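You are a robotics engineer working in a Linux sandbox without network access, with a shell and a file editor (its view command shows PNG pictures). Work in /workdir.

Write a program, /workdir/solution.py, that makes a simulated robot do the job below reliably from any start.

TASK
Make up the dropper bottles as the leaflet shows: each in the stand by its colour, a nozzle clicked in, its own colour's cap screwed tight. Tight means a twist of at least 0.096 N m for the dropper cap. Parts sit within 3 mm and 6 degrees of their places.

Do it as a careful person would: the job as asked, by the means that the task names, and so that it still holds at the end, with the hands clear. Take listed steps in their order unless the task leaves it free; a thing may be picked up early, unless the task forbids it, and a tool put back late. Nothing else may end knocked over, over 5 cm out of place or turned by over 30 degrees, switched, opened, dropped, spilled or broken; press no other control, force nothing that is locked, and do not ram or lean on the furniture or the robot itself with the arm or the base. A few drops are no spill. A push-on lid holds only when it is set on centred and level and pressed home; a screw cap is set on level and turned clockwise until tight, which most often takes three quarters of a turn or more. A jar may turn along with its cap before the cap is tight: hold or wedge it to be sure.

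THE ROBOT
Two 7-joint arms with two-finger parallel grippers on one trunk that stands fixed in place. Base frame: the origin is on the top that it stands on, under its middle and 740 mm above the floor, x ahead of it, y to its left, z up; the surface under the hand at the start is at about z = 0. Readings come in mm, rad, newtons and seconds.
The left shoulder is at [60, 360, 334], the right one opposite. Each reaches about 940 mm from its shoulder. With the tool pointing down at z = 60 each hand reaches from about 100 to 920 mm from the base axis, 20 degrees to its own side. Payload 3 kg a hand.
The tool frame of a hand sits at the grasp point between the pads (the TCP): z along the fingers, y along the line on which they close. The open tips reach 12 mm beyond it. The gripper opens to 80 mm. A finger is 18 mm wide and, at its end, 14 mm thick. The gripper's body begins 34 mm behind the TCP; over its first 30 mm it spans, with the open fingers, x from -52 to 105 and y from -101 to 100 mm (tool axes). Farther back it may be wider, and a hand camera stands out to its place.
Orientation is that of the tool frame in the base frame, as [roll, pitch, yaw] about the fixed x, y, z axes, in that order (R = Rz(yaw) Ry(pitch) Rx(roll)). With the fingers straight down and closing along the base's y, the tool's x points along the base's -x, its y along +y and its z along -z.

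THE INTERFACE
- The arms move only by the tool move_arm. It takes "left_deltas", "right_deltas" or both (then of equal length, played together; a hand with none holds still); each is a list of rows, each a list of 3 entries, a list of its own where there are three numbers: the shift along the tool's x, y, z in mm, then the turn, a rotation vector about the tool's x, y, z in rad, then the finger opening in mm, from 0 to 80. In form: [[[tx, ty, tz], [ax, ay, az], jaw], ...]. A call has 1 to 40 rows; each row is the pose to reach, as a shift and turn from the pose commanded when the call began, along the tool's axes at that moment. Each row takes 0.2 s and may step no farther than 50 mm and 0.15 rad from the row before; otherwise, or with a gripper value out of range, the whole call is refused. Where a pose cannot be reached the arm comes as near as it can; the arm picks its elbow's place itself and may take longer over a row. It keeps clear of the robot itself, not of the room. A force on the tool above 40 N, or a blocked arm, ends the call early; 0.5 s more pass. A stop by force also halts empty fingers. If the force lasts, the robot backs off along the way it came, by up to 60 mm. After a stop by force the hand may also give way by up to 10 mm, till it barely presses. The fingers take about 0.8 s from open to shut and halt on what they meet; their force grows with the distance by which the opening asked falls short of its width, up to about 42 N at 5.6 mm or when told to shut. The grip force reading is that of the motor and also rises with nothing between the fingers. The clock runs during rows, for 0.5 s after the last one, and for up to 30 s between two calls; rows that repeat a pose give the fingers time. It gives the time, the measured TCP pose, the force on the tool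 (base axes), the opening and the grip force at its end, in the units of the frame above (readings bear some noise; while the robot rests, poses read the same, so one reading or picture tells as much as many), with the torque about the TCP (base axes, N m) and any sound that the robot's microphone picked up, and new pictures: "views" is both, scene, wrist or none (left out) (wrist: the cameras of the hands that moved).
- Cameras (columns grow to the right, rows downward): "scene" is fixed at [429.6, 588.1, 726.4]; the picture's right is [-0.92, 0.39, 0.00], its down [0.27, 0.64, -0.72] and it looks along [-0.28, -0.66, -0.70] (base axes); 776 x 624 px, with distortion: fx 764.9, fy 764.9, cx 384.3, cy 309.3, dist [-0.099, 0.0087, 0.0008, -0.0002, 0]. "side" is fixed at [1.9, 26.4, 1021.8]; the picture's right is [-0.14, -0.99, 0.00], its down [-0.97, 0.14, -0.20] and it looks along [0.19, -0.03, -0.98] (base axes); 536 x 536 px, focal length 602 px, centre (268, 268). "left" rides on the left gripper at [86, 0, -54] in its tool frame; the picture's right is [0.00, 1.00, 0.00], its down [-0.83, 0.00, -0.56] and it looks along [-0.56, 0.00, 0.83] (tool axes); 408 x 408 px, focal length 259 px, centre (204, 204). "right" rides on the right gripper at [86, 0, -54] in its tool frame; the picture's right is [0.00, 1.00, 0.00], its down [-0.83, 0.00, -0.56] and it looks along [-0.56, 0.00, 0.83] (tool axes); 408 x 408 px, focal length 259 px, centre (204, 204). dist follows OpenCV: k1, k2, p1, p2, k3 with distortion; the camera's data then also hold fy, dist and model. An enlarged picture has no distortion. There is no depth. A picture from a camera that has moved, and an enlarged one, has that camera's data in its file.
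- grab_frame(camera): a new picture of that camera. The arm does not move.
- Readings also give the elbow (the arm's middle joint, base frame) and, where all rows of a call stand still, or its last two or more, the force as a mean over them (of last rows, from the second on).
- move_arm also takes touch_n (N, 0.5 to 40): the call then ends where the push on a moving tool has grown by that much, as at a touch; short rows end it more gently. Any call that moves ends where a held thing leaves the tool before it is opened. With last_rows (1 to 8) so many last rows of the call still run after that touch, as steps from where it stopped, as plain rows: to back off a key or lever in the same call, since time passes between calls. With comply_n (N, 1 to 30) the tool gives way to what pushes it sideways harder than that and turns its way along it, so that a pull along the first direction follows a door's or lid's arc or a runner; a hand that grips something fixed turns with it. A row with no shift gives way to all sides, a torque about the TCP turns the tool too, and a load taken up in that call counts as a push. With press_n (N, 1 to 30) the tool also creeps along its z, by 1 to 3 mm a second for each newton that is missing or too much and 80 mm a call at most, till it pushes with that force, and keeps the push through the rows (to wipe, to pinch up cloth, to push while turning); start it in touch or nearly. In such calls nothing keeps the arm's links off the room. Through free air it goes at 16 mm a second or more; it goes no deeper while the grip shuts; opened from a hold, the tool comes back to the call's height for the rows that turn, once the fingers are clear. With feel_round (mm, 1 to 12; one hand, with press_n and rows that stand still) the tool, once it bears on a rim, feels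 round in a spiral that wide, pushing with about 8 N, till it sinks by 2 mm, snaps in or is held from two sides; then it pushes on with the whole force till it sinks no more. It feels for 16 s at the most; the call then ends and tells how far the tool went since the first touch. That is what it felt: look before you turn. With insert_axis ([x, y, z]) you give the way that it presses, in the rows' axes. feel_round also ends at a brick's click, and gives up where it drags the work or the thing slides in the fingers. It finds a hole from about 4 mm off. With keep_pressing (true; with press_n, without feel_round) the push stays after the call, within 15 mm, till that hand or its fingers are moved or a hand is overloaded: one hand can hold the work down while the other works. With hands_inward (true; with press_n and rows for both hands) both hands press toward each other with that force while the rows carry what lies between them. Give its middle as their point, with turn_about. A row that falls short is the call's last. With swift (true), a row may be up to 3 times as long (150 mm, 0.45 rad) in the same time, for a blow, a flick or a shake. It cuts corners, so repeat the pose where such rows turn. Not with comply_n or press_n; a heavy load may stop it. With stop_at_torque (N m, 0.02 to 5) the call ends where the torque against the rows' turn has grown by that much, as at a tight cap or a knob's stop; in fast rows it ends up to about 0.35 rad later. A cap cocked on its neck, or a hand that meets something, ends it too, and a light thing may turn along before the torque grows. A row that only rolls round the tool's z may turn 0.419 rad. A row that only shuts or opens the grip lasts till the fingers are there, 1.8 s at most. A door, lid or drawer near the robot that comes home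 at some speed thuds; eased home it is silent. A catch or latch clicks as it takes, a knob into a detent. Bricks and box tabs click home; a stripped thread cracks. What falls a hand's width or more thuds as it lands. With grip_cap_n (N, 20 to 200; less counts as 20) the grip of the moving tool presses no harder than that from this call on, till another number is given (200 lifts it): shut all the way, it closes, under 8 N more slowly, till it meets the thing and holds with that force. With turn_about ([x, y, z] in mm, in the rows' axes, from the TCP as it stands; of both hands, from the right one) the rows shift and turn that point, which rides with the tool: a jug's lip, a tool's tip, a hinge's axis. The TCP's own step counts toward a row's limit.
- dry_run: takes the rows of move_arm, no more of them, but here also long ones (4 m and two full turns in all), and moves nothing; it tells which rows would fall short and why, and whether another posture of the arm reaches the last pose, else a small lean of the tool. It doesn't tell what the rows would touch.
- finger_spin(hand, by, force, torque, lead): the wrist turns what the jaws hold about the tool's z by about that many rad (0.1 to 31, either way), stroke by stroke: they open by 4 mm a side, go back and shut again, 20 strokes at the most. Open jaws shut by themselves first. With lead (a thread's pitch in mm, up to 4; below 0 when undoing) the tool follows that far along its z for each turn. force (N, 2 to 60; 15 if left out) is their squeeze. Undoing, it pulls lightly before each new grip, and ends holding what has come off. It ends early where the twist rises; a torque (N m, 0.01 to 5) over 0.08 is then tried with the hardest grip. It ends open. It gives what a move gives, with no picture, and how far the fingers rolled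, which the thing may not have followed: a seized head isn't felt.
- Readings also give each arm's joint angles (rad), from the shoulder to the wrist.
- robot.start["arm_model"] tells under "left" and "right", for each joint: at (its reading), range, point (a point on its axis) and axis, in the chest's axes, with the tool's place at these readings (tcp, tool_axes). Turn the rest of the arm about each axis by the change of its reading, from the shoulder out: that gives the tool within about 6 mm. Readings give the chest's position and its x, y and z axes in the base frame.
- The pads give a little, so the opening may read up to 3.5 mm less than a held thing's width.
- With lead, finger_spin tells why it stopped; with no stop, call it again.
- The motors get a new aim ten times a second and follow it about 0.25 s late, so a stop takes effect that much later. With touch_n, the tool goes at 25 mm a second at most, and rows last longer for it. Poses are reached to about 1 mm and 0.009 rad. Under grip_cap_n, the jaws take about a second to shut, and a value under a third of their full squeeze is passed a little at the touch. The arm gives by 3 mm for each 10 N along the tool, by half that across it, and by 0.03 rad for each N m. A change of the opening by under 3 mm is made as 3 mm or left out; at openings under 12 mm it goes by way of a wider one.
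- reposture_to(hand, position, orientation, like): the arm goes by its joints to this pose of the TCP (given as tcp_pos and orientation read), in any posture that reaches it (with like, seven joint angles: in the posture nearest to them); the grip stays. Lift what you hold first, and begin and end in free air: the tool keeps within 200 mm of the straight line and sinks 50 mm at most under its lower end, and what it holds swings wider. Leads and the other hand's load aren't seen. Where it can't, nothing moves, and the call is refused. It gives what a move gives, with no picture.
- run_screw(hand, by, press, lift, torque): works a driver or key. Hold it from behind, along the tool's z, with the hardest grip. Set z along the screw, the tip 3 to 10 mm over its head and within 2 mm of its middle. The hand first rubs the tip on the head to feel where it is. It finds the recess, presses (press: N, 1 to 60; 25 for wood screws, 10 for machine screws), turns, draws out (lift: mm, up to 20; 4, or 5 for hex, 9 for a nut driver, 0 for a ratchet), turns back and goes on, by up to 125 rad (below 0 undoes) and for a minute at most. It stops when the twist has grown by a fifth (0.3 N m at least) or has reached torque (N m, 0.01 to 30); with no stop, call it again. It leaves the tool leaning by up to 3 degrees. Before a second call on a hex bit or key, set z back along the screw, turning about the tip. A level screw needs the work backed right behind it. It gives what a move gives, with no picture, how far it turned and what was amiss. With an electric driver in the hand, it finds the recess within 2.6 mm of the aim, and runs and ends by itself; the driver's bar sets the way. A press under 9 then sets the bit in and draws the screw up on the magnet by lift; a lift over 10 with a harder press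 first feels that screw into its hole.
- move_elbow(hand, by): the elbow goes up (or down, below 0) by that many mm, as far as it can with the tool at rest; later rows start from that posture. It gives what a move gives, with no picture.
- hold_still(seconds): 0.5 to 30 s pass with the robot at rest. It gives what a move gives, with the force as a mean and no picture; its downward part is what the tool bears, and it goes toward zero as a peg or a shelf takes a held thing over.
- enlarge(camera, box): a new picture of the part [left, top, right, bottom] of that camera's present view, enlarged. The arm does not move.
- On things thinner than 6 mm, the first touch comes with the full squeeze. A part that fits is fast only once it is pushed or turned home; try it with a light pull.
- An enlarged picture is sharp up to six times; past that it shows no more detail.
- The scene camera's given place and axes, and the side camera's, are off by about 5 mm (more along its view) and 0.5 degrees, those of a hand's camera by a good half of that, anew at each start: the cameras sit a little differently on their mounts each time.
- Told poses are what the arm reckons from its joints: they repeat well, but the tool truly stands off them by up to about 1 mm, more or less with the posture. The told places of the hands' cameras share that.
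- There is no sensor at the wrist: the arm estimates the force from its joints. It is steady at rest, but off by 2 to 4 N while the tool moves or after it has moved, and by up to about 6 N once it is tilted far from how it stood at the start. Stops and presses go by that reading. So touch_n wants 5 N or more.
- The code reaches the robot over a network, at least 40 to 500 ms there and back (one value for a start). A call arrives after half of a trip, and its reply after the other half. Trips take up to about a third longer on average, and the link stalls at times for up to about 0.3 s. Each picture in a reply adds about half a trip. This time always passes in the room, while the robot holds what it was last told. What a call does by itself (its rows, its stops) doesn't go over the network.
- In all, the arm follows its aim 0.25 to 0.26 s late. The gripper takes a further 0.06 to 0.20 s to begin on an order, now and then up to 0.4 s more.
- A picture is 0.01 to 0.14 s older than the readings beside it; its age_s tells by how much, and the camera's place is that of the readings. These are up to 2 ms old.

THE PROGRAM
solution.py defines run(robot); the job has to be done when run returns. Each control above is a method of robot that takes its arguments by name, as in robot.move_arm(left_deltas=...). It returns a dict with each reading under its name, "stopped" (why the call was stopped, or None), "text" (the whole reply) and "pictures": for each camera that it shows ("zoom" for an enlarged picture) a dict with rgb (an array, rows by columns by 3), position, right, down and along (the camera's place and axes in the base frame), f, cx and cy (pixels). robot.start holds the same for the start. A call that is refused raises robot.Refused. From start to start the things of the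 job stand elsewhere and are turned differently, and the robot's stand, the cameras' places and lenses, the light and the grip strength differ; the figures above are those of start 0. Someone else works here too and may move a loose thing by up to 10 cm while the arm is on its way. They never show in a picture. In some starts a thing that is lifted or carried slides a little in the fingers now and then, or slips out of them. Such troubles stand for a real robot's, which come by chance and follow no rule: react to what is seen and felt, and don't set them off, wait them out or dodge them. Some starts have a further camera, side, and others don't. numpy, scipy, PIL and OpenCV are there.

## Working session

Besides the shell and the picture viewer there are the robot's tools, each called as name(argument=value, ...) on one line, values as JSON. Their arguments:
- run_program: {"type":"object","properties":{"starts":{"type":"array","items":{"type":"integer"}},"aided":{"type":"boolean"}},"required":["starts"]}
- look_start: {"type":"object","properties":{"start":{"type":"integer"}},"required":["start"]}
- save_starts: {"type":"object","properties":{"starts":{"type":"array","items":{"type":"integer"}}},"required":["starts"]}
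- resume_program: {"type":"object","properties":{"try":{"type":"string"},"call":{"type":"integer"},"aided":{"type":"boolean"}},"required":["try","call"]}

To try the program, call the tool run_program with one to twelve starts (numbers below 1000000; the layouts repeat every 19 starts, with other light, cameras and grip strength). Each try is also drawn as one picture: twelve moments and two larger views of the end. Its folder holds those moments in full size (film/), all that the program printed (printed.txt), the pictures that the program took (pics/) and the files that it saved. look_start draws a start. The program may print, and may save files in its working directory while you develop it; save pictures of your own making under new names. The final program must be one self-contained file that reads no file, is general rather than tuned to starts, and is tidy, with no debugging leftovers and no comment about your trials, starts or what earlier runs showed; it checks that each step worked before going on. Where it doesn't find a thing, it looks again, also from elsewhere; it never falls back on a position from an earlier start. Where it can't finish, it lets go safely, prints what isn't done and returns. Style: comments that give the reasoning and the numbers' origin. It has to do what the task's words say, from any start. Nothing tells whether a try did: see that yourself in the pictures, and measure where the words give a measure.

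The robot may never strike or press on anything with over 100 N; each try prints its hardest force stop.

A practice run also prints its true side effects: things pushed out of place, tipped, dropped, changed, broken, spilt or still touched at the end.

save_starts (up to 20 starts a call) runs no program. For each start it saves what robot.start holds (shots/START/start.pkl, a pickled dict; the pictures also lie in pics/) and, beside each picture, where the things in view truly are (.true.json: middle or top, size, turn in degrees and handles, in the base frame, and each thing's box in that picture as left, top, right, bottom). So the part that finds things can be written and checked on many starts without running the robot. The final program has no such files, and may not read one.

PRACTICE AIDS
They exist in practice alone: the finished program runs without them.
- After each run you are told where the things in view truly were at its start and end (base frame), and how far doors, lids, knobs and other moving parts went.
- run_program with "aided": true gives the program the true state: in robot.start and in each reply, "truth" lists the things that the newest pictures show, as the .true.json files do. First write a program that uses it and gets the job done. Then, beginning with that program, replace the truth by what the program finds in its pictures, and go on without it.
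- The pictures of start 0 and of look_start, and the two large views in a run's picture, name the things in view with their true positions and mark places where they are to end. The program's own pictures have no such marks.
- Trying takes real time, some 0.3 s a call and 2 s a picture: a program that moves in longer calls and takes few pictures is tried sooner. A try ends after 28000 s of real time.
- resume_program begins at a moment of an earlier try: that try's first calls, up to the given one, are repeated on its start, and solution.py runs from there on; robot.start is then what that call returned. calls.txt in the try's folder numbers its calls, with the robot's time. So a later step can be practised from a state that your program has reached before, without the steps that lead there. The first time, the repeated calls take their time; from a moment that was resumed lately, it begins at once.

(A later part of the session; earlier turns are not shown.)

```bash
cd /workdir && sed -n 331,580p src/p7_job.py
```

```text
    def put_down(self, arm, needed=()):
        """Set the load down, and look where it has come to rest."""
        part, hold = arm.load
        self.park(self.other(arm))
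        good = self.good_places(arm, arm.load, arm.opening + 12, self.table.parts, needed)
        free = ways_to_put(arm, part, hold, arm.opening + 12, self.table.blocks() + self.idle(arm))
        for place, joints in itertools.chain(itertools.islice(good, 12), itertools.islice(free, 24)):
            with contextlib.suppress(Changed):      # no way leads there
                self.travel(arm, joints)
                break
        else:
            raise Trouble(f'there is no free place for the {part}')
        self.lower(arm, place @ hold)
        self.release(arm)
        arm.exit = arm.tool @ shift(z=-STANDOFF)
        arm.withdraw()
        part = part.at(place)
        self.table.parts.append(part)
        self.measure_resting(part, [arm.look(part.middle, part.shape.radius + 30)], 25)

    def hand_over(self, giver, colour):
        """The other hand takes the load by its top, again with three looks on the way in. Gives that hand."""
        taker, part = self.other(giver), giver.load[0]
        near = giver.tool[:3, 3], self.table.seat(part.kind, colour)[:3, 3]
        giving, taking, hold = meeting(giver, taker, near, self.table.blocks())
        width, views = TOP_GRASP[part.kind][1], []
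        self.travel(giver, giving)
        taker.grip(width + 12)
        self.travel(taker, taking)
        taker.exit = taker.tool
        for back in (STANDOFF, 45, 16):
            taker.move(giver.held.place @ hold @ shift(z=-back), 20, touch_n=TOUCH)
            views.append(taker.look(giver.held.middle, part.shape.radius + 5 + back / 10))
            giver.load = part, inverse(self.measure_held(giver, views)) @ giver.tool
        taker.settle(giver.held.place @ hold @ shift(z=-10), touch_n=TOUCH)
        taker.settle(giver.held.place @ hold, touch_n=TOUCH)
        self.close(taker, part, width)
        taker.load = giver.held.set_upright(), hold
        self.release(giver)
        for arm in (taker, giver):
            arm.exit = arm.tool @ shift(z=-60)
        taker.withdraw()
        giver.withdraw()
        self.park(giver)
        return taker

    # ------------------------------------------------------------ putting parts in

    def put_in(self, arm, colour):
        part, planned = arm.load
        kind, self.pending = part.kind, colour
        cost, spin, joints = self.seating(arm, kind, planned, colour)
        if not np.isfinite(cost):
            raise Trouble(f'the {arm.name} arm cannot bring the {part} to its seat')
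        self.travel(arm, joints)
        for _ in range(3):
            seat = self.measure_seat(arm, kind, colour)
            arm.load = part, self.check_hold(arm, planned)
            goal = seat @ spin @ arm.load[1]
            arm.exit = shift(z=HOVER[kind]) @ goal
            arm.settle(shift(z=ENTRY[kind]) @ goal, touch_n=TOUCH)
            if kind == 'nozzle':    # pressed askew, it would be forced out of the fingers
                self.check_hold(arm, planned)
                entered = self.press(arm)
            else:                   # a cap comes to rest on its thread, 8 mm over its seat
                entered = self.insert(arm, shift(z=8 * (kind == 'cap')) @ goal)
            if entered:
                self.release(arm)
                self.finish(arm, kind, colour, seat)
                return
            arm.withdraw()
        raise Trouble(f'the {part} does not go in')

    def insert(self, arm, goal):
        """Lower a bottle or a cap, on past the push by which the lead-in centres it. False if it has not entered.

        On the pocket's rim a bottle stays 22 mm high. A cap that stays on the nozzle's flange is centred well enough.
        """
        left = np.inf
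        for _ in range(3):
            before, left = left, self.lower(arm, goal)
            if left < 4 or left > before - 1:
                break
        return left < 8

    def press(self, arm):
        """Push a nozzle down in steps of 2 mm, with the fingertips on its flange. False if it has not entered.

        It snaps in from 3 mm over its seat. On the neck's rim it stays over 5 mm, where the lead-in takes 20 N at most.
        """
        idle, arm.sounds = arm.force[2], ''
        for _ in range(30):
            stopped = arm.play([shift(z=-2) @ arm.tool])['stopped']
            arm.rest()
            push, height = arm.force[2] - idle, arm.tool[2, 3] - TIP - FLANGE_HEIGHT - MOUTH
            home = 'snap' in arm.sounds or height < 1
            if stopped or push > (20 if home else 23 if height > 5 else 45):
                break
        arm.play([shift(z=GIVE * max(push, 0)) @ arm.tool])
        return home or height <= 5

    def screw(self, arm, colour, seat):
        """Screw a cap on, stroke by stroke. Gives its pose once it is tight, all the way down and clear of the pads."""
        blocks = self.table.blocks(colour) + self.idle(arm)
        tight, peels, turned, lowest = False, 0, 0., np.inf
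        for _ in range(30):
            arm.grip(CAP_CLEAR)
            place = self.look_at_cap(arm, colour)
            if place is None:
                if peels == 6:
                    raise Trouble(f'the {colour} cap does not stand free between the fingers')
                tight, peels = False, peels + 1
                self.peel(arm, peels, blocks)
                continue
            height = place[2, 3] - seat[2, 3]
            if tight and height < 1.2:
                return place
            if height < lowest - 0.8:
                turned, lowest = 0., height
            elif turned > 4 * np.pi:    # a thread takes within one turn
                break
            back = free_roll(arm, blocks)[0]
            across = (arm.tool @ turn(-Z * back))[:3, 0]
            arm.roll(-back)
            arm.settle(aimed(place[:3, 3] + Z * TOP_GRASP['cap'][0], -Z, across), touch_n=TOUCH)
            self.close(arm, 'cap', 2 * CAP_RADIUS)
            span = free_roll(arm, blocks)[1]
            # The height is good to half a mm, which is 1 rad of the thread.
            tight, turned = self.twist(arm, span, 2 * np.pi * height / THREAD_PITCH - 1), turned + span
        arm.grip(CAP_CLEAR)
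        raise Trouble(f'the {colour} cap does not go down on its thread')

    def twist(self, arm, span, free):
        """Turn the cap by span at most, slowly after the free angle. True if the twist stops it twice at one angle.

        The square pocket keeps the bottle from turning; pressing down keeps the stand from turning.
        A stop takes effect a quarter of a second late, and a single one may be a jerk of the joints.
        """
        start, stop, done, firm = arm.joints[6], None, 0., False
        for _ in range(16):
            stride, end = (0.2, min(free, span)) if done < min(free, span) - 0.2 else (0.03, span)
            count = min(int((end - done) / stride), 37)
            if count < 1:
                break
            if stride < 0.2 and not firm and done > free - 0.2:
                arm.grip(0, FIRM_GRIP)
                firm = True
            rolls = np.r_[0, 0, 0, np.arange(1, count + 1) * stride]
            stopped = arm.step([turn(Z * roll) for roll in rolls], stop_at_torque=TWIST, press_n=16 if firm else 8)['stopped']
            before, done = done, arm.chain.sense * (arm.joints[6] - start)
            if stopped and 'torque grew' in stopped:
                if stop is not None and done - stop < 0.12:
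                    return True
                stop = done
            elif stopped or done - before < rolls[-1] / 2:
                break
        arm.step([shift(z=-GIVE * max(arm.force[2], 0))])
        return False

    def peel(self, arm, attempt, blocks):
        """Free a pad on which the cap has caught: press the bottle into its pocket and shear sideways.

        The bottle tips by 7 mm before it bears on the pocket; the rest of the way builds up 15 to 25 N.
        A quarter turn of the open fingers then sets it upright again.
        """
        tool, slide = arm.tool, (17 if attempt < 3 else 21) * (-1) ** attempt
        way = np.vstack([np.linspace(start, end, count + 1)[1:] for start, end, count in (
            ((0, 0, 0), (0, 0, 8), 3), ((0, 0, 8), (slide, 0, 8), 10), ((slide, 0, 8), (0, 0, 0), 5))])
        if arm.step([shift(*point) for point in way])['stopped']:
            arm.move(tool, 4)
        back = min(free_roll(arm, blocks)[0], np.pi / 2)
        arm.roll(-back)
        arm.roll(back)

    def finish(self, arm, kind, colour, seat):
        """With the open hand round a part on its seat: finish the step, draw back and see that the part is home."""
        if kind == 'cap':
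            seat = shift(*self.screw(arm, colour, seat)[:2, 3] - seat[:2, 3]) @ seat
        arm.withdraw()
        place = self.look_at_seat(arm, kind, colour, seat, 1.5 if kind == 'bottle' else 0.7, 4)
        # One view tells the height to 1.7 mm; a nozzle that has not clicked in stands over 3 mm high.
        if place is None or place[2, 3] - seat[2, 3] > 2.6:
            raise Trouble(f'the {colour} {kind} is not home')
        self.table.stage[colour] += 1
        self.pending = None

    def resume(self, colour):
        """After trouble, a part that is not on the table may be on its seat: look, and finish it there."""
        kind = STEPS[self.table.stage[colour]]
        if (kind, None if kind == 'nozzle' else colour) in self.table.missing():
            hold, (_, width) = top_hold(kind), TOP_GRASP[kind]
            cost, spin, joints, arm = min(((*self.seating(arm, kind, hold, colour), arm) for arm in self.arms), key=first)
            if not np.isfinite(cost):
                raise Trouble(f'neither arm reaches the seat of the {colour} {kind}')
            arm.grip(width + 14)
            self.travel(arm, joints)
            seat = self.table.seat(kind, colour)
            place = self.look_at_seat(arm, kind, colour, seat, 2, 16)
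            if place is not None:
                seat, arm.exit = shift(*place[:2, 3] - seat[:2, 3]) @ seat, arm.tool
                if kind != 'bottle':
                    arm.settle(place @ spin @ hold, touch_n=TOUCH)
                if kind == 'nozzle':
                    self.close(arm, kind, width)
                    self.press(arm)
                    self.release(arm)
                self.finish(arm, kind, colour, seat)
            self.park(arm)
        self.pending = None

    def work(self):
        self.clear()
        self.survey()
        changes = 0
        for _ in range(24):     # nine parts, some of them moved first
            if not self.table.wanted():
                return
            try:
                self.advance()
            except Changed as change:
                changes += 1
                if changes > 4:
                    raise
                print(f'{change}; planning anew')
                self.clear()
        raise Trouble('the work does not get on')


def run(robot):
    job = Job(robot)
    attempts = Counter()        # by the number of parts that are left
    while job.table.wanted() and attempts[len(job.table.wanted())] < 8:
        attempts[len(job.table.wanted())] += 1
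        try:
            job.work()
        except Trouble as trouble:
            print(f'{trouble}; looking again')
    for _ in range(3):
        try:
            job.clear()
            break
        except Trouble as trouble:
            print(trouble)
    left = [f'{colour} {kind}' for colour in COLOURS for kind in STEPS[job.table.stage[colour]:]]
    print('Not done: ' + ', '.join(left) if left else 'All three bottles are made up.')
```

```bash
cd /workdir && cat src/p5_find.py
```

```text
# ---------------------------------------------------------------- finding things on the table

CELL = 3.       # side of a cell in the plan of the table
MATCH = 0.55    # the least score of a part: true ones reach 0.6 to 0.95, chance likenesses seldom 0.5
PLAN = np.stack(np.meshgrid(np.arange(0, 760, CELL), np.arange(-660, 661, CELL), [0.], indexing='ij'), -1)[:, :, 0]


def plans(views, colour, height):
    """Each view's likeness map laid on the plan at that height; masked where the view does not show it."""
    layers = []
    for view in views:
        pixels = view.project(PLAN + (0, 0, height))
        layers.append(np.ma.array(sample(cv2.blur(view.likeness(colour), (5, 5)), pixels), mask=~view.shows(pixels)))
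    return np.ma.stack(layers)


def oblong(plan, half, angles):
    """Where an oblong with these half sides stands out most from a rim round it: the contrast, and its pose."""
    reach = int(np.hypot(*half) / CELL) + 8
    cells = CELL * corners(*[np.arange(-reach, reach + 1)] * 2, [0]).reshape(2 * reach + 1, -1, 3)
    best = -1, None
    for angle in angles:
        distance = Block(turn(Z * angle), (*half, 1000)).distance(cells)
        inner, rim = (distance < -2) & (distance > -16), (distance > 3) & (distance < 15)
        scores = cv2.filter2D(plan.astype(np.float32), -1, inner / inner.sum() - rim / rim.sum())
        if scores.max() > best[0]:
            best = scores.max(), shift(*PLAN.reshape(-1, 3)[scores.argmax()]) @ turn(Z * angle)
    return best


def covered(blocks, margin):
    """The cells of the plan that lie under these blocks or within the margin of them."""
    cells = np.zeros(PLAN.shape[:2], bool)
    for block in blocks:
        cells |= block.distance(PLAN + (0, 0, block.place[2, 3])) < margin
    return cells


def peaks(plan, free, count):
    """The plan's clearest spots of a part's size among the free cells. Stripes of 57 mm or more are none."""
    plan = cv2.GaussianBlur(plan.astype(np.float32), (0, 0), 4 / CELL)
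    plan = plan - np.maximum(*(cv2.morphologyEx(plan, cv2.MORPH_OPEN, np.ones(line)) for line in ((1, 25), (25, 1))))
    tops = (plan == cv2.dilate(plan, np.ones((9, 9)))) & (plan > 0.12) & free
    return PLAN[tops][np.argsort(-plan[tops])[:count]]


class Clutter:
    """Whatever else is not bare table, as columns as high as the storage box (159 mm); used like a block."""
    HEIGHT = 165.

    def __init__(self, cells):
        cells = cv2.morphologyEx(cells.astype(np.uint8), cv2.MORPH_OPEN,
                                 cv2.getStructuringElement(cv2.MORPH_ELLIPSE, (19, 19)))
        self.distances = CELL * cv2.distanceTransform(1 - cells, cv2.DIST_L2, 5)

    def distance(self, points):
        cells = np.clip(np.round((points[..., :2] - PLAN[0, 0, :2]) / CELL), 0, np.array(PLAN.shape[:2]) - 1).astype(int)
        return np.hypot(self.distances[cells[..., 0], cells[..., 1]], np.maximum(points[..., 2] - self.HEIGHT, 0))


def find_leaflet(views):
    """The leaflet, from the strip of table that it hides. It faces the robot; the blue lid is no part of it."""
    plan = (plans(views, 'any', 0) - plans(views, 'blue', 0)).min(0).filled(0) * (np.abs(PLAN[..., 1]) < 540)
    contrast, place = oblong(plan, (100, LEAFLET_HALF), np.radians(np.arange(-24, 25, 1.5)))
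    if contrast < 0.3:
        raise Trouble('the leaflet is not to be seen')
    place, _ = fit(views, LEAFLET, place @ shift(-100), reach=12)
    return Thing('leaflet', fit(views, LEAFLET, place, reach=4)[0])


def tints(views, points):
    """For each colour, how much of it the views show at these points."""
    shown = [(view, view.project(points)[view.shows(view.project(points))]) for view in views]
    return np.array([np.concatenate([[0]] + [sample(view.likeness(colour), pixels) for view, pixels in shown
                                             if len(pixels)]).mean() for colour in COLOURS])


def find_stand(views, free, known=None):
    """The stand, and the colours of its dots along its x. Its oblong fits two ways round; the dots tell which."""
    plan = (plans(views, 'any', STAND_HEIGHT) - plans(views, 'wood', STAND_HEIGHT)).min(0).filled(0) * free
    contrast, place = oblong(plan, STAND_HALF, np.radians(np.arange(0, 180, 3)))
    ways = []
    for way in (place, place @ turn(Z * np.pi)):
        way, _ = fit(views, STAND, way, reach=6)
        dots = np.array([tints(views, carry(way, ring(4, STAND_HEIGHT) + (k * PITCH, DOT_Y, 0))) for k in (-1, 0, 1)])
        ways += [(dots[range(3), [COLOURS.index(colour) for colour in order]].min(), order, way)
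                 for order in ([known] if known else itertools.permutations(COLOURS))]
    tint, order, place = max(ways, key=first)
    if contrast < 0.4 or tint < 0.15:
        raise Trouble('the stand with its three dots is not to be seen')
    return Thing('stand', fit(views, STAND, place)[0]), order


def find_holder(views, free):
    contrast, place = oblong(plans(views, 'wood', HOLDER_HEIGHT).mean(0).filled(0) * free, HOLDER_HALF,
                             np.radians(np.arange(0, 180, 4)))
    return Thing('holder', fit(views, HOLDER, place, reach=5)[0]) if contrast > 0.4 else None


def attitudes(kind, spot, things, fallen):
    """The ways in which a part may rest near a spot: lists of poses, each with whether it leans.

    Small parts may lean on the stand or the holder; one that has fallen may lean on anything.
    """
    around, up = np.arange(24) * np.pi / 12, np.pi / 2
    gaps = [(thing.blocks()[0].distance(np.r_[spot[:2], 8]), thing) for thing in things if thing.kind not in STEPS]
    levels = [round(2 * thing.middle[2]) for gap, thing in gaps if gap < 0] + [0] * all(gap > -12 for gap, _ in gaps)
    ways = []
    for level in levels:
        turns = {'bottle': ((around[:6], up), (around, 0)), 'cap': ((around[:12], 0), ([0], up)),
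                 'nozzle': ((around, NOZZLE_RISE), ([0], up))}[kind]
        ways += [([resting(kind, spot, level, azimuth, rise) for azimuth in azimuths], False) for azimuths, rise in turns]
    if kind == 'nozzle' and HOLDER_HEIGHT in levels:
        ways[1] = [resting(kind, spot, HOLDER_HEIGHT - PLUG_LENGTH, 0, up)], False      # its plug in a hole
    if kind == 'bottle' and STAND_HEIGHT in levels:
        ways.append(([resting(kind, spot, POCKET_FLOOR, azimuth, up) for azimuth in around[:6]], False))
    if fallen or (kind != 'bottle' and any(-12 < gap < 20 for gap, _ in gaps)):
        rises = (-0.5, -0.2, 0.2, 0.5, 1.1) if kind == 'bottle' else (-0.7, 0.2, 0.6)
        ways += [([resting(kind, spot, level, azimuth, rise) for azimuth in around], True)
                 for rise in rises for level in (levels if fallen else [0])]
    return ways


def spread_of(thing):
    """How far a resting part may be off its guessed pose: x, y, z and the turns about them."""
    if thing.leans:
        return 30, 30, 5, 0.4, 0.4, 1
    return 30, 30, 0.3, 0.005, 0.005, float(thing.kind == 'bottle' or abs(thing.axis[2]) < 0.9)


def matches(view, thing, places, radius):
    """A part's best matches in the view, by area. A bottle's labels and neck are white, but so may be what is behind."""
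    maps = [view.likeness(thing.colour or ('bright' if thing.middle[2] > STAND_HEIGHT else 'white'))]
    if thing.kind == 'bottle':
        maps.append(np.maximum(maps[0], view.likeness('white')))
    return max((sweep(view, likeness, thing.shape, places, radius) for likeness in maps), key=lambda found: found[0][0])


def seen_in(views, thing, blocks):
    """The views that show most of a part, those that look most steeply on it first."""
    points = carry(thing.place, np.vstack(thing.shape.pieces)[::13])
    good = [view for view in views if (view.shows(view.project(points)) & ~view.hidden(points, blocks)).mean() > 0.7]
    return sorted(good, key=lambda view: -unit(view.eye - thing.middle)[2])


def score(views, thing, blocks):
    """From 0 to 1, the mean of how well a part's area and its outline match the views."""
    area = np.mean([matches(view, thing, [thing.place], 0)[0][0] for view in views])
    return (area + support(views, thing.shape, thing.place, blocks)) / 2


def refit(views, thing, blocks):
    """A resting part fitted anew. One that was taken to lean, but turns out to lie flat, is laid flat."""
    place, _ = fit(views, thing.shape, thing.place, spread_of(thing), 4, blocks)
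    thing = Thing(thing.kind, place, thing.colour, thing.leans)
    flat = thing.laid_flat()
    if thing.leans and angle_between(flat.axis, thing.axis) < 0.12 and abs(flat.middle[2] - thing.middle[2]) < 2:
        return refit(views, flat, blocks)
    return thing


def identify(views, kind, colour, spot, things, radius=14, fallen=False):
    """The best score of such a part near the spot, and the part. Leaning is rare, so it has to match better."""
    blocks = blocks_of(things)
    best = 0, None
    for places, leans in attitudes(kind, spot, things, fallen):
        guess = Thing(kind, places[0], colour, leans)
        shown = seen_in(views, guess, blocks if not leans else ())[:3]
        for match, place in matches(shown[0], guess, places, radius)[:2] if shown else ():
            if match > 0.3:
                thing = refit(shown, Thing(kind, place, colour, leans), blocks)
                points = carry(thing.place, np.vstack(thing.shape.pieces))
                if not thing.leans or clearance(points[None], blocks)[0] > -3:      # it cannot lie within another thing
                    best = max(best, (score(shown, thing, blocks) - 0.04 * thing.leans, thing), key=first)
    return best


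def right_way_round(views, cap):
    """A cap's pose with its z toward the closed end: inside its rim the open end is darker by a fifth or more."""
    votes = 0
    for view, end in itertools.product(views, (-1, 1)):
        rim, bore = (view.project(carry(cap.place, ring(radius, end * CAP_HALF))) for radius in (11, 4))
        facing = end * cap.axis @ unit(view.eye - cap.middle - end * CAP_HALF * cap.axis)
        if facing > 0.15 and view.shows(rim).all():
            rim, bore = (np.log(np.median(sample(view.rgb, pixels).max(1)) + 8.) for pixels in (rim, bore))
            votes -= end * facing ** 2 * np.clip(rim - bore - 0.2, -0.2, 0.2)
    return cap.place @ turn(Y * np.pi) if votes < 0 else cap.place


def find_parts(views, free, things, wanted, level=0, fallen=False):
    """The loose parts on a level: for each (kind, colour) in wanted the best match that overlaps no other part."""
    found, known = [], [thing for thing in things if thing.kind in STEPS]
    solid = plans(views, 'any', level + 14).min(0).filled(0)
    for colour in COLOURS:
        for spot in peaks(solid * plans(views, colour, level + 14).mean(0).filled(0), free, 4):
            found += [identify(views, kind, colour, spot, things, fallen=fallen) for kind in ('bottle', 'cap')
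                      if (kind, colour) in wanted]
    if ('nozzle', None) in wanted:
        layers = [plans(views, 'bright' if level else 'white', level + height) for height in (8, 22)]
        white = np.max([layer.mean(0).filled(0) for layer in layers], 0)
        free = free & ~covered(blocks_of(known + [thing for match, thing in found if match > MATCH]), 4)
        found += [identify(views, 'nozzle', None, spot, things, fallen=fallen) for spot in peaks(white, free, 12)]
    parts, wanted = [], list(wanted)
    for match, thing in sorted(found, key=first, reverse=True):
        if (match > MATCH and (thing.kind, thing.colour) in wanted
                and all(block.distance(thing.middle) > 3 for block in blocks_of(known + parts))):
            wanted.remove((thing.kind, thing.colour))
            if thing.kind == 'cap':
                thing.place = right_way_round(views, thing)
            parts.append(thing)
    return parts


# Height of each part's origin over the table when it is in place. A tight cap's rim is 12.8 mm under the mouth.
MOUTH = POCKET_FLOOR + BOTTLE_HEIGHT
SEAT_HEIGHT = {'bottle': POCKET_FLOOR, 'nozzle': MOUTH, 'cap': MOUTH - 12.8 + CAP_HALF}
# The robot's mast, which leans back, with its foot and bracket; and the mounting plates of the arms.
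ROBOT = [post(shift(z=100) @ turn(-0.15 * Y), 24, 0, 1000), post(shift(), 54, 0, 75), Block(shift(-20, 0, 86), (96, 31, 19)),
         Block(shift(20, 360), (85, 98, 25), 30), Block(shift(20, -360), (85, 98, 25), 30)]


class Table:
    """What is where, and how many of the steps each colour has had."""

    def __init__(self):
        self.leaflet = self.clutter = self.stand = self.holder = self.dots = self.free = None
        self.parts = []
        self.stage = dict.fromkeys(COLOURS, 0)

    @property
    def fixtures(self):
        return [thing for thing in (self.stand, self.holder) if thing]

    def seat(self, kind, colour):
        return self.stand.place @ shift((self.dots.index(colour) - 1) * PITCH, POCKET_Y, SEAT_HEIGHT[kind])

    def things(self, *but):
        """All things on the table, but for these and for those in the pockets of these colours."""
        fitted = [Thing(kind, self.seat(kind, colour), colour) for colour in COLOURS if colour not in but
                  for kind in STEPS[:self.stage[colour]]]
        return [thing for thing in self.fixtures + fitted + self.parts if thing not in but]

    def blocks(self, *but):
        return ROBOT + ([self.clutter] + blocks_of([self.leaflet] + self.things(*but)) if self.leaflet else [])

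    def filled(self, kind):
        """The table as it will be when all parts of that kind are in place, without the loose parts."""
        table = copy.copy(self)
        table.parts, table.stage = [], {colour: max(done, STEPS.index(kind) + 1) for colour, done in self.stage.items()}
        return table

    def takers(self, part):
        """The colours that still need this part."""
        return [colour for colour in COLOURS if part.colour in (colour, None) and part.kind in STEPS[self.stage[colour]:]]

    def wanted(self):
        return [(kind, None if kind == 'nozzle' else colour) for colour in COLOURS for kind in STEPS[self.stage[colour]:]]

    def missing(self):
        """The parts that are still needed, but have not been found."""
        return list(Counter(self.wanted()) - Counter((part.kind, part.colour) for part in self.parts))

    def read(self, views):
        """Take everything anew from views of the whole table."""
        leaflet = find_leaflet(views)
        behind = covered([Block(leaflet.place @ shift(200), (200, LEAFLET_HALF, 1))], 8)
        robot = covered(ROBOT[1:] + BASES, 4)
        free = ~behind & ~robot & (PLAN[..., 0] < leaflet.place[0, 3] + 200)
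        self.stand, self.dots = find_stand(views, free, self.dots)
        self.holder = find_holder(views, free)
        # The table shows through the box's walls, so the box counts by its lid.
        cells = (plans(views, 'any', 0).min(0).filled(1) > 0.4) & ~behind & ~robot & ~covered(blocks_of(self.fixtures), 8)
        self.leaflet, self.clutter = leaflet, Clutter(cells | (plans(views, 'blue', 155).min(0).filled(0) > 0.4))
        self.free = free & (self.clutter.distances > 9) & ~covered(self.stand.blocks(), 2)
        before, self.parts = self.parts, []
        self.parts = find_parts(views, self.free, self.things(), self.wanted())
        for k, part in enumerate(self.parts):   # what has not moved keeps its pose, which may come from a closer look
            for old in before:
                along = part.axis @ old.axis
                if (str(old) == str(part) and np.linalg.norm(old.middle - part.middle) < 2.5
                        and (abs(along) if part.kind == 'cap' else along) > 0.99):
                    self.parts[k] = old

    def search(self, views):
        """Look for missing parts where they may have fallen: on the stand, or leaning on other things."""
        for level, free in ((STAND_HEIGHT, covered(self.stand.blocks(), 2)), (0, self.free)):
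            self.parts += find_parts(views, free, self.things(), self.missing(), level, True)
```

```bash
cd /workdir && cat src/p4_arm.py; cat dev/log.py
```

```text
# ---------------------------------------------------------------- the arms

TIP = 12.                 # the fingertips reach this far beyond the TCP
FINGER_HALF = 9.          # half a finger's width
PALM = -34.               # where the gripper's body begins


def finger_points(openings):
    """For each opening, the fingers' surface in the tool frame: 14 mm thick at the tip, about 26 mm at the root."""
    finger = np.vstack([corners(np.linspace(-FINGER_HALF, FINGER_HALF, 4),
                                np.linspace(0, np.interp(z, (PALM, -6, TIP), (26, 15.5, 14)), 3), [z])
                        for z in (TIP, 7, 1, -6, -14, -24)])
    finger = finger + np.reshape(openings, (-1, 1, 1)) / 2 * Y
    return np.concatenate([finger, finger * (1, -1, 1)], 1)


# The rest of the hand, by its least and greatest corners in the tool frame; together they have the told spans.
HAND_BOXES = np.array([((-32, -101, -100), (32, 101, PALM)),    # body
                       ((-52, -45, -72), (-32, 45, -39)),       # the block on its back
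                       ((50, -22, -88), (106, 22, -44))])       # camera
HAND_POINTS = np.vstack([corners(*[np.linspace(low[k], high[k], int((high[k] - low[k]) / 16) + 2) for k in (0, 1)],
                                 (low[2], high[2])) for low, high in HAND_BOXES])
WRIST_BALLS = np.array([(0, 0, -135, 60), (0, 0, -175, 62), (0, 0, -225, 60)], float)    # x, y, z, radius
FOREARM_BALLS = ((0., 85), (0.25, 80), (0.5, 70), (0.75, 70), (1., 85))    # share of the way to the elbow, radius
BASES = [post(shift(60, y), 80, 0, 330) for y in (-360, 360)]              # the columns under the shoulders


class Chain:
    """An arm's kinematics, for many postures at once."""

    def __init__(self, model, chest):
        self.zero = np.array(model['at'])
        self.low, self.high = np.array(model['range']).T
        self.points = carry(chest, model['point'])
        self.axes = np.array([unit(chest[:3, :3] @ axis) for axis in model['axis']])
        self.tool = chest @ aimed(model['tcp'], model['tool_axes'][2], model['tool_axes'][0])
        self.sense = np.sign(self.axes[6] @ self.tool[:3, 2])       # the two arms' last joints turn opposite ways

    def roll_left(self, joints):
        """How far the last joint lets the tool roll back, and on (clockwise, seen along the fingers)."""
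        return (joints[..., 6] - self.low[6], self.high[6] - joints[..., 6])[::int(self.sense)]

    def forward(self, joints):
        """Tool poses, and a point and the direction of each joint's axis."""
        place = np.tile(np.eye(4), (len(joints), 1, 1))
        points, axes = [], []
        for point, axis, angles in zip(self.points, self.axes, (joints - self.zero).T):
            points.append(place[:, :3, :3] @ point + place[:, :3, 3])
            axes.append(place[:, :3, :3] @ axis)
            cross = np.cross(np.eye(3), axis)
            place[:, :3, :3] @= (np.eye(3) + np.sin(angles)[:, None, None] * cross
                                 + (1 - np.cos(angles))[:, None, None] * (cross @ cross))
            place[:, :3, 3] = points[-1] - place[:, :3, :3] @ point
        return place @ self.tool, np.stack(points, 1), np.stack(axes, 1)

    def solve(self, goals, seeds=None):
        """Postures for the goals by damped least squares, and which of them truly get there.

        Without seeds the search starts elbow up and facing the goal, and the last joint is wrapped into its range.
        """
        goals = np.asarray(goals)
        if seeds is None:
            wrist = goals[:, :2, 3] - 200 * goals[:, :2, 2] - self.points[0, :2]
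            joints = np.tile([0, 0, 0, 2.2, 0, 1., 0], (len(goals), 1))
            joints[:, 0] = np.arctan2(wrist[:, 1], wrist[:, 0]) * np.sign(self.axes[0, 2])
        else:
            joints = np.broadcast_to(seeds, (len(goals), 7)).copy()
        low, high = self.low + 0.06, self.high - 0.06
        middle = (low + high) / 2
        for count in range(36 if seeds is None else 16):
            tools, points, axes = self.forward(joints)
            errors = np.c_[(goals[:, :3, 3] - tools[:, :3, 3]) / 300,
                           rotation_of(goals[:, :3, :3] @ tools[:, :3, :3].transpose(0, 2, 1))]
            slopes = np.concatenate([np.cross(axes, tools[:, None, :3, 3] - points) / 300, axes], 2)
            loose = seeds is None and count < 12
            # The spare freedom keeps the elbow up and the joints off their stops.
            drift = 0.3 * (np.clip(joints, low + 0.3, high - 0.3) - joints)
            drift[:, 2] -= 0.15 * joints[:, 2]
            drift[:, 6] *= not loose
            wanted = errors - np.einsum('nji,nj->ni', slopes, drift)
            gram = slopes.transpose(0, 2, 1) @ slopes + 1e-4 * np.eye(6)
            step = drift + (slopes @ np.linalg.solve(gram, wanted[..., None]))[..., 0]
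            joints = joints + step / np.maximum(np.abs(step).max(1, keepdims=True) / 0.5, 1)
            if loose:
                joints[:, 6] = (joints[:, 6] - middle[6] + np.pi) % (2 * np.pi) + middle[6] - np.pi
            joints[:, :7 - loose] = np.clip(joints, low, high)[:, :7 - loose]
        return joints, np.linalg.norm(errors, axis=1) < 0.006

    def balls(self, joints):
        """Centres and radii of the balls that wrap wrist and forearm."""
        tools, points, _ = self.forward(joints)
        wrist = WRIST_BALLS[:, :3] @ tools[:, :3, :3].transpose(0, 2, 1) + tools[:, None, :3, 3]
        shares, radii = np.array(FOREARM_BALLS).T
        forearm = points[:, 5, None] + shares[:, None] * (points[:, 3] - points[:, 5])[:, None]
        return np.concatenate([wrist, forearm], 1), np.r_[WRIST_BALLS[:, 3], radii]


def clearance(points, blocks, radii=0., enough=40.):
    """For each set of points, the least distance to the blocks (enough at most)."""
    room = np.full(len(points), enough)
    middles = (points.min(1) + points.max(1)) / 2
    extents = np.linalg.norm(points.max(1) - middles, axis=1) + np.max(radii)
    for block in blocks:
        near = block.distance(middles) < extents + room
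        if near.any():
            room[near] = np.minimum(room[near], (block.distance(points[near]) - radii).min(1))
    return room


def placed(tools, points):
    tools = np.asarray(tools)
    return points @ tools[:, :3, :3].transpose(0, 2, 1) + tools[:, None, :3, 3]


def finger_blocks(tool, opening):
    """Each finger as its end, and its thicker root."""
    return [Block(tool @ shift(0, side * (opening / 2 + half), z), (FINGER_HALF, half, length))
            for side in (-1, 1) for half, z, length in ((7.5, 3, 9), (13, -20, 14))]


def hand_blocks(tool, opening):
    return finger_blocks(tool, opening) + [Block(tool @ shift(*(low + high) / 2), (high - low) / 2)
                                           for low, high in HAND_BOXES] + [post(tool, 50, -270, -100)]


def pointing_down(x, y, z, tilt):
    """A tool pose with the fingers closing along y and tilted toward the robot, so that the camera looks down."""
    return shift(x, y, z) @ turn(Y * (np.pi + tilt))


class Arm:
    """One arm with its gripper and camera. Both arms share the dict of the latest readings."""

    def __init__(self, robot, name, readings):
        self.robot, self.name, self.readings = robot, name, readings
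        self.side = 1 if name == 'left' else -1
        axes = readings['chest axes']
        self.chain = Chain(readings['arm_model'][name], aimed(readings['chest position'], axes[2], axes[0]))
        self.base = BASES[self.side > 0]
        self.home = self.chain.solve([pointing_down(340, self.side * 400, 500, 0.3)])[0][0]    # clear of the other arm
        self.mount, self.table = MOUNT, None    # the camera's seat, and the table's colour in its pictures
        self.jaw = 80.                          # the opening asked
        self.load = None                        # the part that it holds, and the tool's pose in that part's frame
        self.exit = None                        # while it is among things: the pose to which it can go straight back
        self.still = False
        self.sounds = ''

    @property
    def tool(self):
        place = shift(*self.readings[self.name + '_tcp_pos'])
        place[:3, :3] = Rotation.from_euler('xyz', self.readings[self.name + '_orientation']).as_matrix()
        return place

    @property
    def joints(self):
        return np.array(self.readings[self.name + '_joint angles'])

    @property
    def opening(self):
        return self.readings[self.name + '_grip_width']

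    @property
    def force(self):
        return np.array(self.readings[self.name + '_contact_force'])

    @property
    def held(self):
        part, hold = self.load
        return part.at(self.tool @ inverse(hold))

    def blocks(self, joints):
        """The whole arm in that posture, for the other arm to miss."""
        tools, points, axes = self.chain.forward(joints[None])
        shoulder, elbow, wrist = points[0, [1, 3, 5]]
        links = [post(aimed(start, end - start), 70, -60, np.linalg.norm(end - start) + 60)
                 for start, end in ((shoulder, elbow), (elbow, wrist))]
        return [self.base, post(aimed(shoulder, axes[0, 1]), 62, -130, 130)] + links + hand_blocks(tools[0], self.opening)

    def call(self, control, **arguments):
        width = self.opening
        try:
            reply = getattr(self.robot, control)(**arguments)
        except self.robot.Refused as refusal:
            raise Changed(f'the {self.name} arm refuses: {refusal}') from None
        self.readings.update(reply)
        self.still = control == 'hold_still'
        self.sounds += ''.join(line for line in reply['text'].split('\n') if line.startswith('heard'))
        if self.load and (self.opening < 3 or 'left the tool' in (reply['stopped'] or '')):
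            # A part falls faster than the fingers close. They catch it again only if it has landed, so it is let go.
            part, self.load = self.load[0], None
            self.grip(width + 10)
            self.exit = self.tool @ shift(z=-50)
            raise Trouble(f'the {part} slipped out of the {self.name} hand')
        return reply

    def rest(self):
        if not self.still:
            self.call('hold_still', seconds=0.5)

    def step(self, steps, **options):
        """One row for each step from the pose last commanded, which under a force is not the pose reached."""
        rows = [[step[:3, 3].tolist(), rotation_of(step).tolist(), float(self.jaw)] for step in steps]
        return self.call('move_arm', **{self.name + '_deltas': rows}, **options)

    def play(self, poses, **options):
        return self.step(inverse(self.tool) @ np.asarray(poses), **options)

    def line(self, goal, stride):
        """Poses from here to the goal, stride mm a row and turns in proportion (a row may be 50 mm, 0.15 rad)."""
        distance, angle = apart(self.tool, goal)
        count = int(max(distance / stride, angle / min(0.13, stride / 150))) + 1
        return [between(self.tool, goal, (k + 1) / count) for k in range(count)]

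    def follow(self, poses, **options):
        """Go through the poses. Trouble if the arm is stopped or falls short."""
        for start in range(0, len(poses), 20):
            reply = self.play(poses[start:start + 20], **options)
            if reply['stopped']:
                raise Trouble(f'the {self.name} arm was stopped: {reply["stopped"]}')
        distance, angle = apart(self.tool, poses[-1])
        if distance > 12 or angle > 0.08:
            raise Changed(f'the {self.name} arm fell short by {distance:.0f} mm and {angle:.2f} rad')

    def move(self, goal, stride=30., **options):
        self.follow(self.line(goal, stride), **options)

    def settle(self, goal, **options):
        """Go to the goal and take out what the joints' friction leaves, by halves since they move in jerks."""
        self.move(goal, 20, **options)
        for _ in range(4):
            self.rest()
            distance, angle = apart(self.tool, goal)
            if distance < 0.55 and angle < 0.008:
                return
            self.move(between(self.tool, goal, 0.5 if distance < 2 else 1))
        distance, angle = apart(self.tool, goal)
        if distance > 1.5 or angle > 0.03:
            raise Trouble(f'the {self.name} arm cannot get to its place')

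    def roll(self, angle):
        """Roll about the tool's z, for which a row may turn 0.419 rad."""
        count = int(abs(angle) / 0.35) + 1
        if self.step([turn(Z * angle * (k + 1) / count) for k in range(count)])['stopped']:
            raise Trouble(f'the {self.name} hand was stopped as it rolled')

    def withdraw(self):
        if self.exit is not None:
            goal, self.exit = self.exit, None
            self.move(goal, 15)

    def grip(self, opening, force=200):
        self.jaw = opening
        self.step([shift()], grip_cap_n=force)
        self.rest()

    def repose(self, joints):
        """Go by the joints to the last of these postures; in halves, if the robot will not do it in one.

        Near the other arm it may refuse even a short way. Then rows do it, in which it moves its elbow aside.
        """
        tools = self.chain.forward(joints)[0]
        try:
            reply = self.call('reposture_to', hand=self.name, like=joints[-1].tolist(),
                              position=tools[-1, :3, 3].tolist(),
                              orientation=Rotation.from_matrix(tools[-1, :3, :3]).as_euler('xyz').tolist())
        except Changed:
            if len(joints) < 12:
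                self.follow(self.line(tools[0], 30) + list(tools[1:]))
            else:
                for half in np.array_split(joints, 2):
                    self.repose(half)
            return
        if reply['stopped']:
            raise Trouble(f'the {self.name} arm was stopped: {reply["stopped"]}')

    def fingers(self):
        """The two fingers as convex pieces in the base frame, a little enlarged."""
        inner = self.opening / 2
        pieces = [np.r_[corners((-9.3, 9.3), (inner - 1, inner + 14.5), (-6, 10.5)),
                        corners((-7, 7), (inner - 1, inner + 14), [11.7])],
                  np.r_[corners((-9.3, 9.3), (inner + 7, inner + 15.5), [-5]),
                        corners((-11, 11), (inner + 1, inner + 27), [PALM])]]
        return [carry(self.tool, piece * (1, side, 1)) for piece in pieces for side in (-1, 1)]

    def picture(self, point=None, radius=None):
        """The whole picture or an enlarged one round that point (68 px of it at least: six times)."""
        self.rest()
        if point is None:
            return self.robot.grab_frame(camera=self.name)['pictures'][self.name]
        whole = self.readings['whole'][self.name]
        local = carry(inverse(self.tool @ self.mount), point)
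        size, scale = np.array(whole['rgb'].shape[1::-1]), whole['f'] / max(local[2], 1)
        half = int(np.clip(radius * scale, 34, size.min() // 2))
        u, v = np.clip(np.round([whole['cx'], whole['cy']] + local[:2] * scale), half, size - half).astype(int).tolist()
        return self.robot.enlarge(camera=self.name, box=[u - half, v - half, u + half, v + half])['pictures']['zoom']

    def look(self, point=None, radius=None):
        picture = self.picture(point, radius)
        return View(picture, self.tool @ self.mount, self.fingers(), self.table)

    def panorama(self):
        """The whole picture three times enlarged, from nine parts that are matched to it in exposure."""
        whole = self.picture()
        height, width = (size // 3 for size in whole['rgb'].shape[:2])
        tiles = []
        for v, u in itertools.product((0, height, 2 * height), (0, width, 2 * width)):
            tile = self.robot.enlarge(camera=self.name, box=[u, v, u + width, v + height])['pictures']['zoom']
            wanted, got = (cv2.resize(image, (12, 12), interpolation=cv2.INTER_AREA) + 1.
                           for image in (whole['rgb'][v:v + height, u:u + width], tile['rgb']))
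            gain = np.median(wanted / got, (0, 1))
            tiles.append(dict(tile, rgb=np.clip(tile['rgb'] * gain + 0.5, 0, 255).astype(np.uint8)))
        rgb = np.vstack([np.hstack([tile['rgb'] for tile in tiles[k:k + 3]]) for k in (0, 3, 6)])
        view = View(dict(tiles[0], rgb=rgb), self.tool @ self.mount, self.fingers(), self.table)
        if self.table is None:      # most of the strip in front of the robot is bare table
            pixels = view.project(corners(np.arange(150, 400, 10), np.arange(-450, 451, 10), [0]))
            view.table = self.table = [np.median(sample(channel, pixels[view.shows(pixels)]))
                                       for channel in (view.green, view.warm)]
        return view

    def calibrate(self):
        """Find the camera's seat from the fingers, nearly shut and wide open."""
        shots = []
        for opening, spots, radius in ((16, [0], 26), (80, [-47, 47], 15)):
            self.grip(opening)
            shots += [(self.picture(carry(self.tool, (8, y, 2)), radius), self.opening) for y in spots]
        self.mount = calibrate(shots)
import pickle, re, time as _time, sys as _sys, traceback
np.set_printoptions(precision=2, suppress=True, linewidth=170)
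LOGF = open('log.txt', 'w'); _T0 = _time.time(); _print = print
def log(*a): _print(*a, file=LOGF, flush=True)
def print(*a): log('!!!', *a); _print(*a)
def extra(reply):
    return [l for l in reply['text'].split('\n') if l and not l.startswith(('t:', 'left_', 'right_', 'chest', 'left joints', 'right joints', 'head pan'))]
_call = Arm.call
def call(self, control, **a):
    try: r = _call(self, control, **a)
    except Trouble as e: log('   X', self.name, control, e); raise
    h = self.name
    if control != 'hold_still' or extra(r):
        opt = {k: v for k, v in a.items() if not k.endswith('deltas') and k not in ('hand', 'position', 'orientation', 'like')}
        n = len(a.get(h + '_deltas', []))
        dq = np.abs(self.joints - a['like']).max() if 'like' in a else 0
        log(f"      {r['t']:.1f} {h[0]} {control} {n or ''} {opt or ''} p={r[h+'_tcp_pos']} F={r[h+'_contact_force']} Mz={r[h+'_moment'][2]} w={r[h+'_grip_width']}", f'DQ={dq:.2f}' if dq > .05 else '', extra(r) or "")
    return r
Arm.call = call
NDRAW = [0]; FITS = []; INSIDE = [0]
def draw(tag, views, shape=None, place=None, blocks=()):
    ims = []
    for v in views:
        im = v.rgb[..., ::-1].copy()
        if shape is not None:
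            for p in outline(v, shape, place, blocks)[1]: cv2.circle(im, (int(round(p[0])), int(round(p[1]))), 1, (0, 255, 0), -1)
        ims.append(im)
    NDRAW[0] += 1; cv2.imwrite(f'fit{NDRAW[0]:03d}_{tag}.jpg', np.hstack(ims)); return NDRAW[0]
_fit = fit
def fit(views, shape, place, spread=FLAT, reach=3., blocks=(), axes=np.eye(3)):
    r = _fit(views, shape, place, spread, reach, blocks, axes)
    if INSIDE[0] == 1: FITS.append((views, shape, place, spread, reach, blocks, axes, r))
    return r
def quiet(f):
    def g(*a, **k):
        old, INSIDE[0] = INSIDE[0], 2
        try: return f(*a, **k)
        finally: INSIDE[0] = old
    return g
identify = quiet(identify)
def slim(v): return (cv2.imencode('.png', v.rgb)[1], v.focal, v.centre, v.camera, v.covers, v.table)
def watch(name):
    f = getattr(Job, name)
    def g(self, *a, **k):
        old, INSIDE[0] = INSIDE[0], 1; FITS.clear()
        try: return f(self, *a, **k)
        finally:
            INSIDE[0] = old
            if FITS:
                views, shape, start, spread, reach, blocks, axes, (place, match) = max(FITS, key=lambda x: x[-1][1])
                kind = {id(s): n for n, s in [*SHAPES.items(), ('neck', NECK)]}[id(shape)]
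                n = draw(f'{name[8:12]}_{kind}', views[-1:], shape, place, blocks); start = FITS[0][2]
                d = (carry(place, shape.middle) - carry(start, shape.middle)) @ axes; w = rotation_of(place @ inverse(start)) @ axes
                log(f'   {name} {kind} #{n} match={match:.2f} fits={len(FITS)} d={d} w={w} at={place[:3, 3]}')
                pickle.dump((name, kind, [slim(v) for v in views], start, spread, reach, [(b.place, b.half, b.rounding) for b in blocks if isinstance(b, Block)], axes, place, match), open(f'fit{n:03d}.pkl', 'wb'))
                FITS.clear()
    setattr(Job, name, g)
for _n in ('measure_fixtures', 'measure_resting', 'measure_held', 'measure_seat', 'look_at_seat', 'look_at_cap'): watch(_n)
def trace(name, show):
    f = getattr(Job, name)
    def g(self, *a, **k):
        log(f"{name.upper()} t={self.arms[0].readings['t']:.0f} real={_time.time() - _T0:.0f}", show(self, *a)); r = f(self, *a, **k)
        if name in ('press', 'lower'): log('   ->', r)
        return r
    setattr(Job, name, g)
trace('take', lambda s, p, w: f'{p} at {p.middle} axis {p.axis} leans={p.leans} {w.arm.name} {w.grasp.use} open={w.grasp.opening:.0f} cost={w.cost:.1f}')
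for _n in ('hand_over', 'put_in', 'screw'): trace(_n, lambda s, a, c, *r: f'{a.name} {c}')
for _n in ('put_down', 'press', 'lower', 'peel', 'check_hold'): trace(_n, lambda s, a, *r: a.name)
for _n in ('survey', 'clear', 'resume'): trace(_n, lambda s, *r: r)
_close = Job.close
def close(self, arm, part, width):
    try: _close(self, arm, part, width)
    finally:
        ph = ''
        if str(part) == 'cap' and 'truth' in arm.readings:
            T = arm.robot.grab_frame(camera=arm.name)['truth']; c = [t for t in T if 'cap' in t['name'] and np.linalg.norm(t['centre'] - arm.tool[:3, 3]) < 25]
            if c: ph = f"phase={(np.degrees(np.arctan2(arm.tool[1, 0], arm.tool[0, 0])) - c[0]['yaw'] + 15) % 30 - 15:.1f} off={carry(inverse(arm.tool), c[0]['centre']).round(1)}"
        log(f'   close {arm.name} {part} w={arm.opening}', ph)
Job.close = close
_twist = Job.twist
def twist(self, arm, span, free):
    q = arm.joints[6]; r = _twist(self, arm, span, free); log(f'   twist span={span:.1f} free={free:.1f} turned={abs(arm.joints[6] - q):.2f} w={arm.opening} -> {r}'); return r
Job.twist = twist
_read = Table.read; NREAD = [0]
def read(self, views):
    NREAD[0] += 1; pickle.dump(([slim(v) for v in views], self.stage, self.dots), open(f'survey{NREAD[0]}.pkl', 'wb'))
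    quiet(_read)(self, views)
    log('   table', self.dots, self.stand.place[:2, 3], [f'{p} {p.middle.round()} {"L" * p.leans}' for p in self.parts], 'missing', self.missing())
Table.read = read
_search = Table.search
def search(self, views):
    quiet(_search)(self, views)
    log('   table searched', [f'{p} {p.middle.round()} {p.axis} {"L" * p.leans}' for p in self.parts], 'missing', self.missing())
Table.search = search
_run = run
def run(robot):
    pickle.dump(dict(robot.start, pictures=None), open('readings.pkl', 'wb'))
    try: _run(robot)
    except Exception: log(traceback.format_exc()); raise
    log('END', _time.time() - _T0)
```

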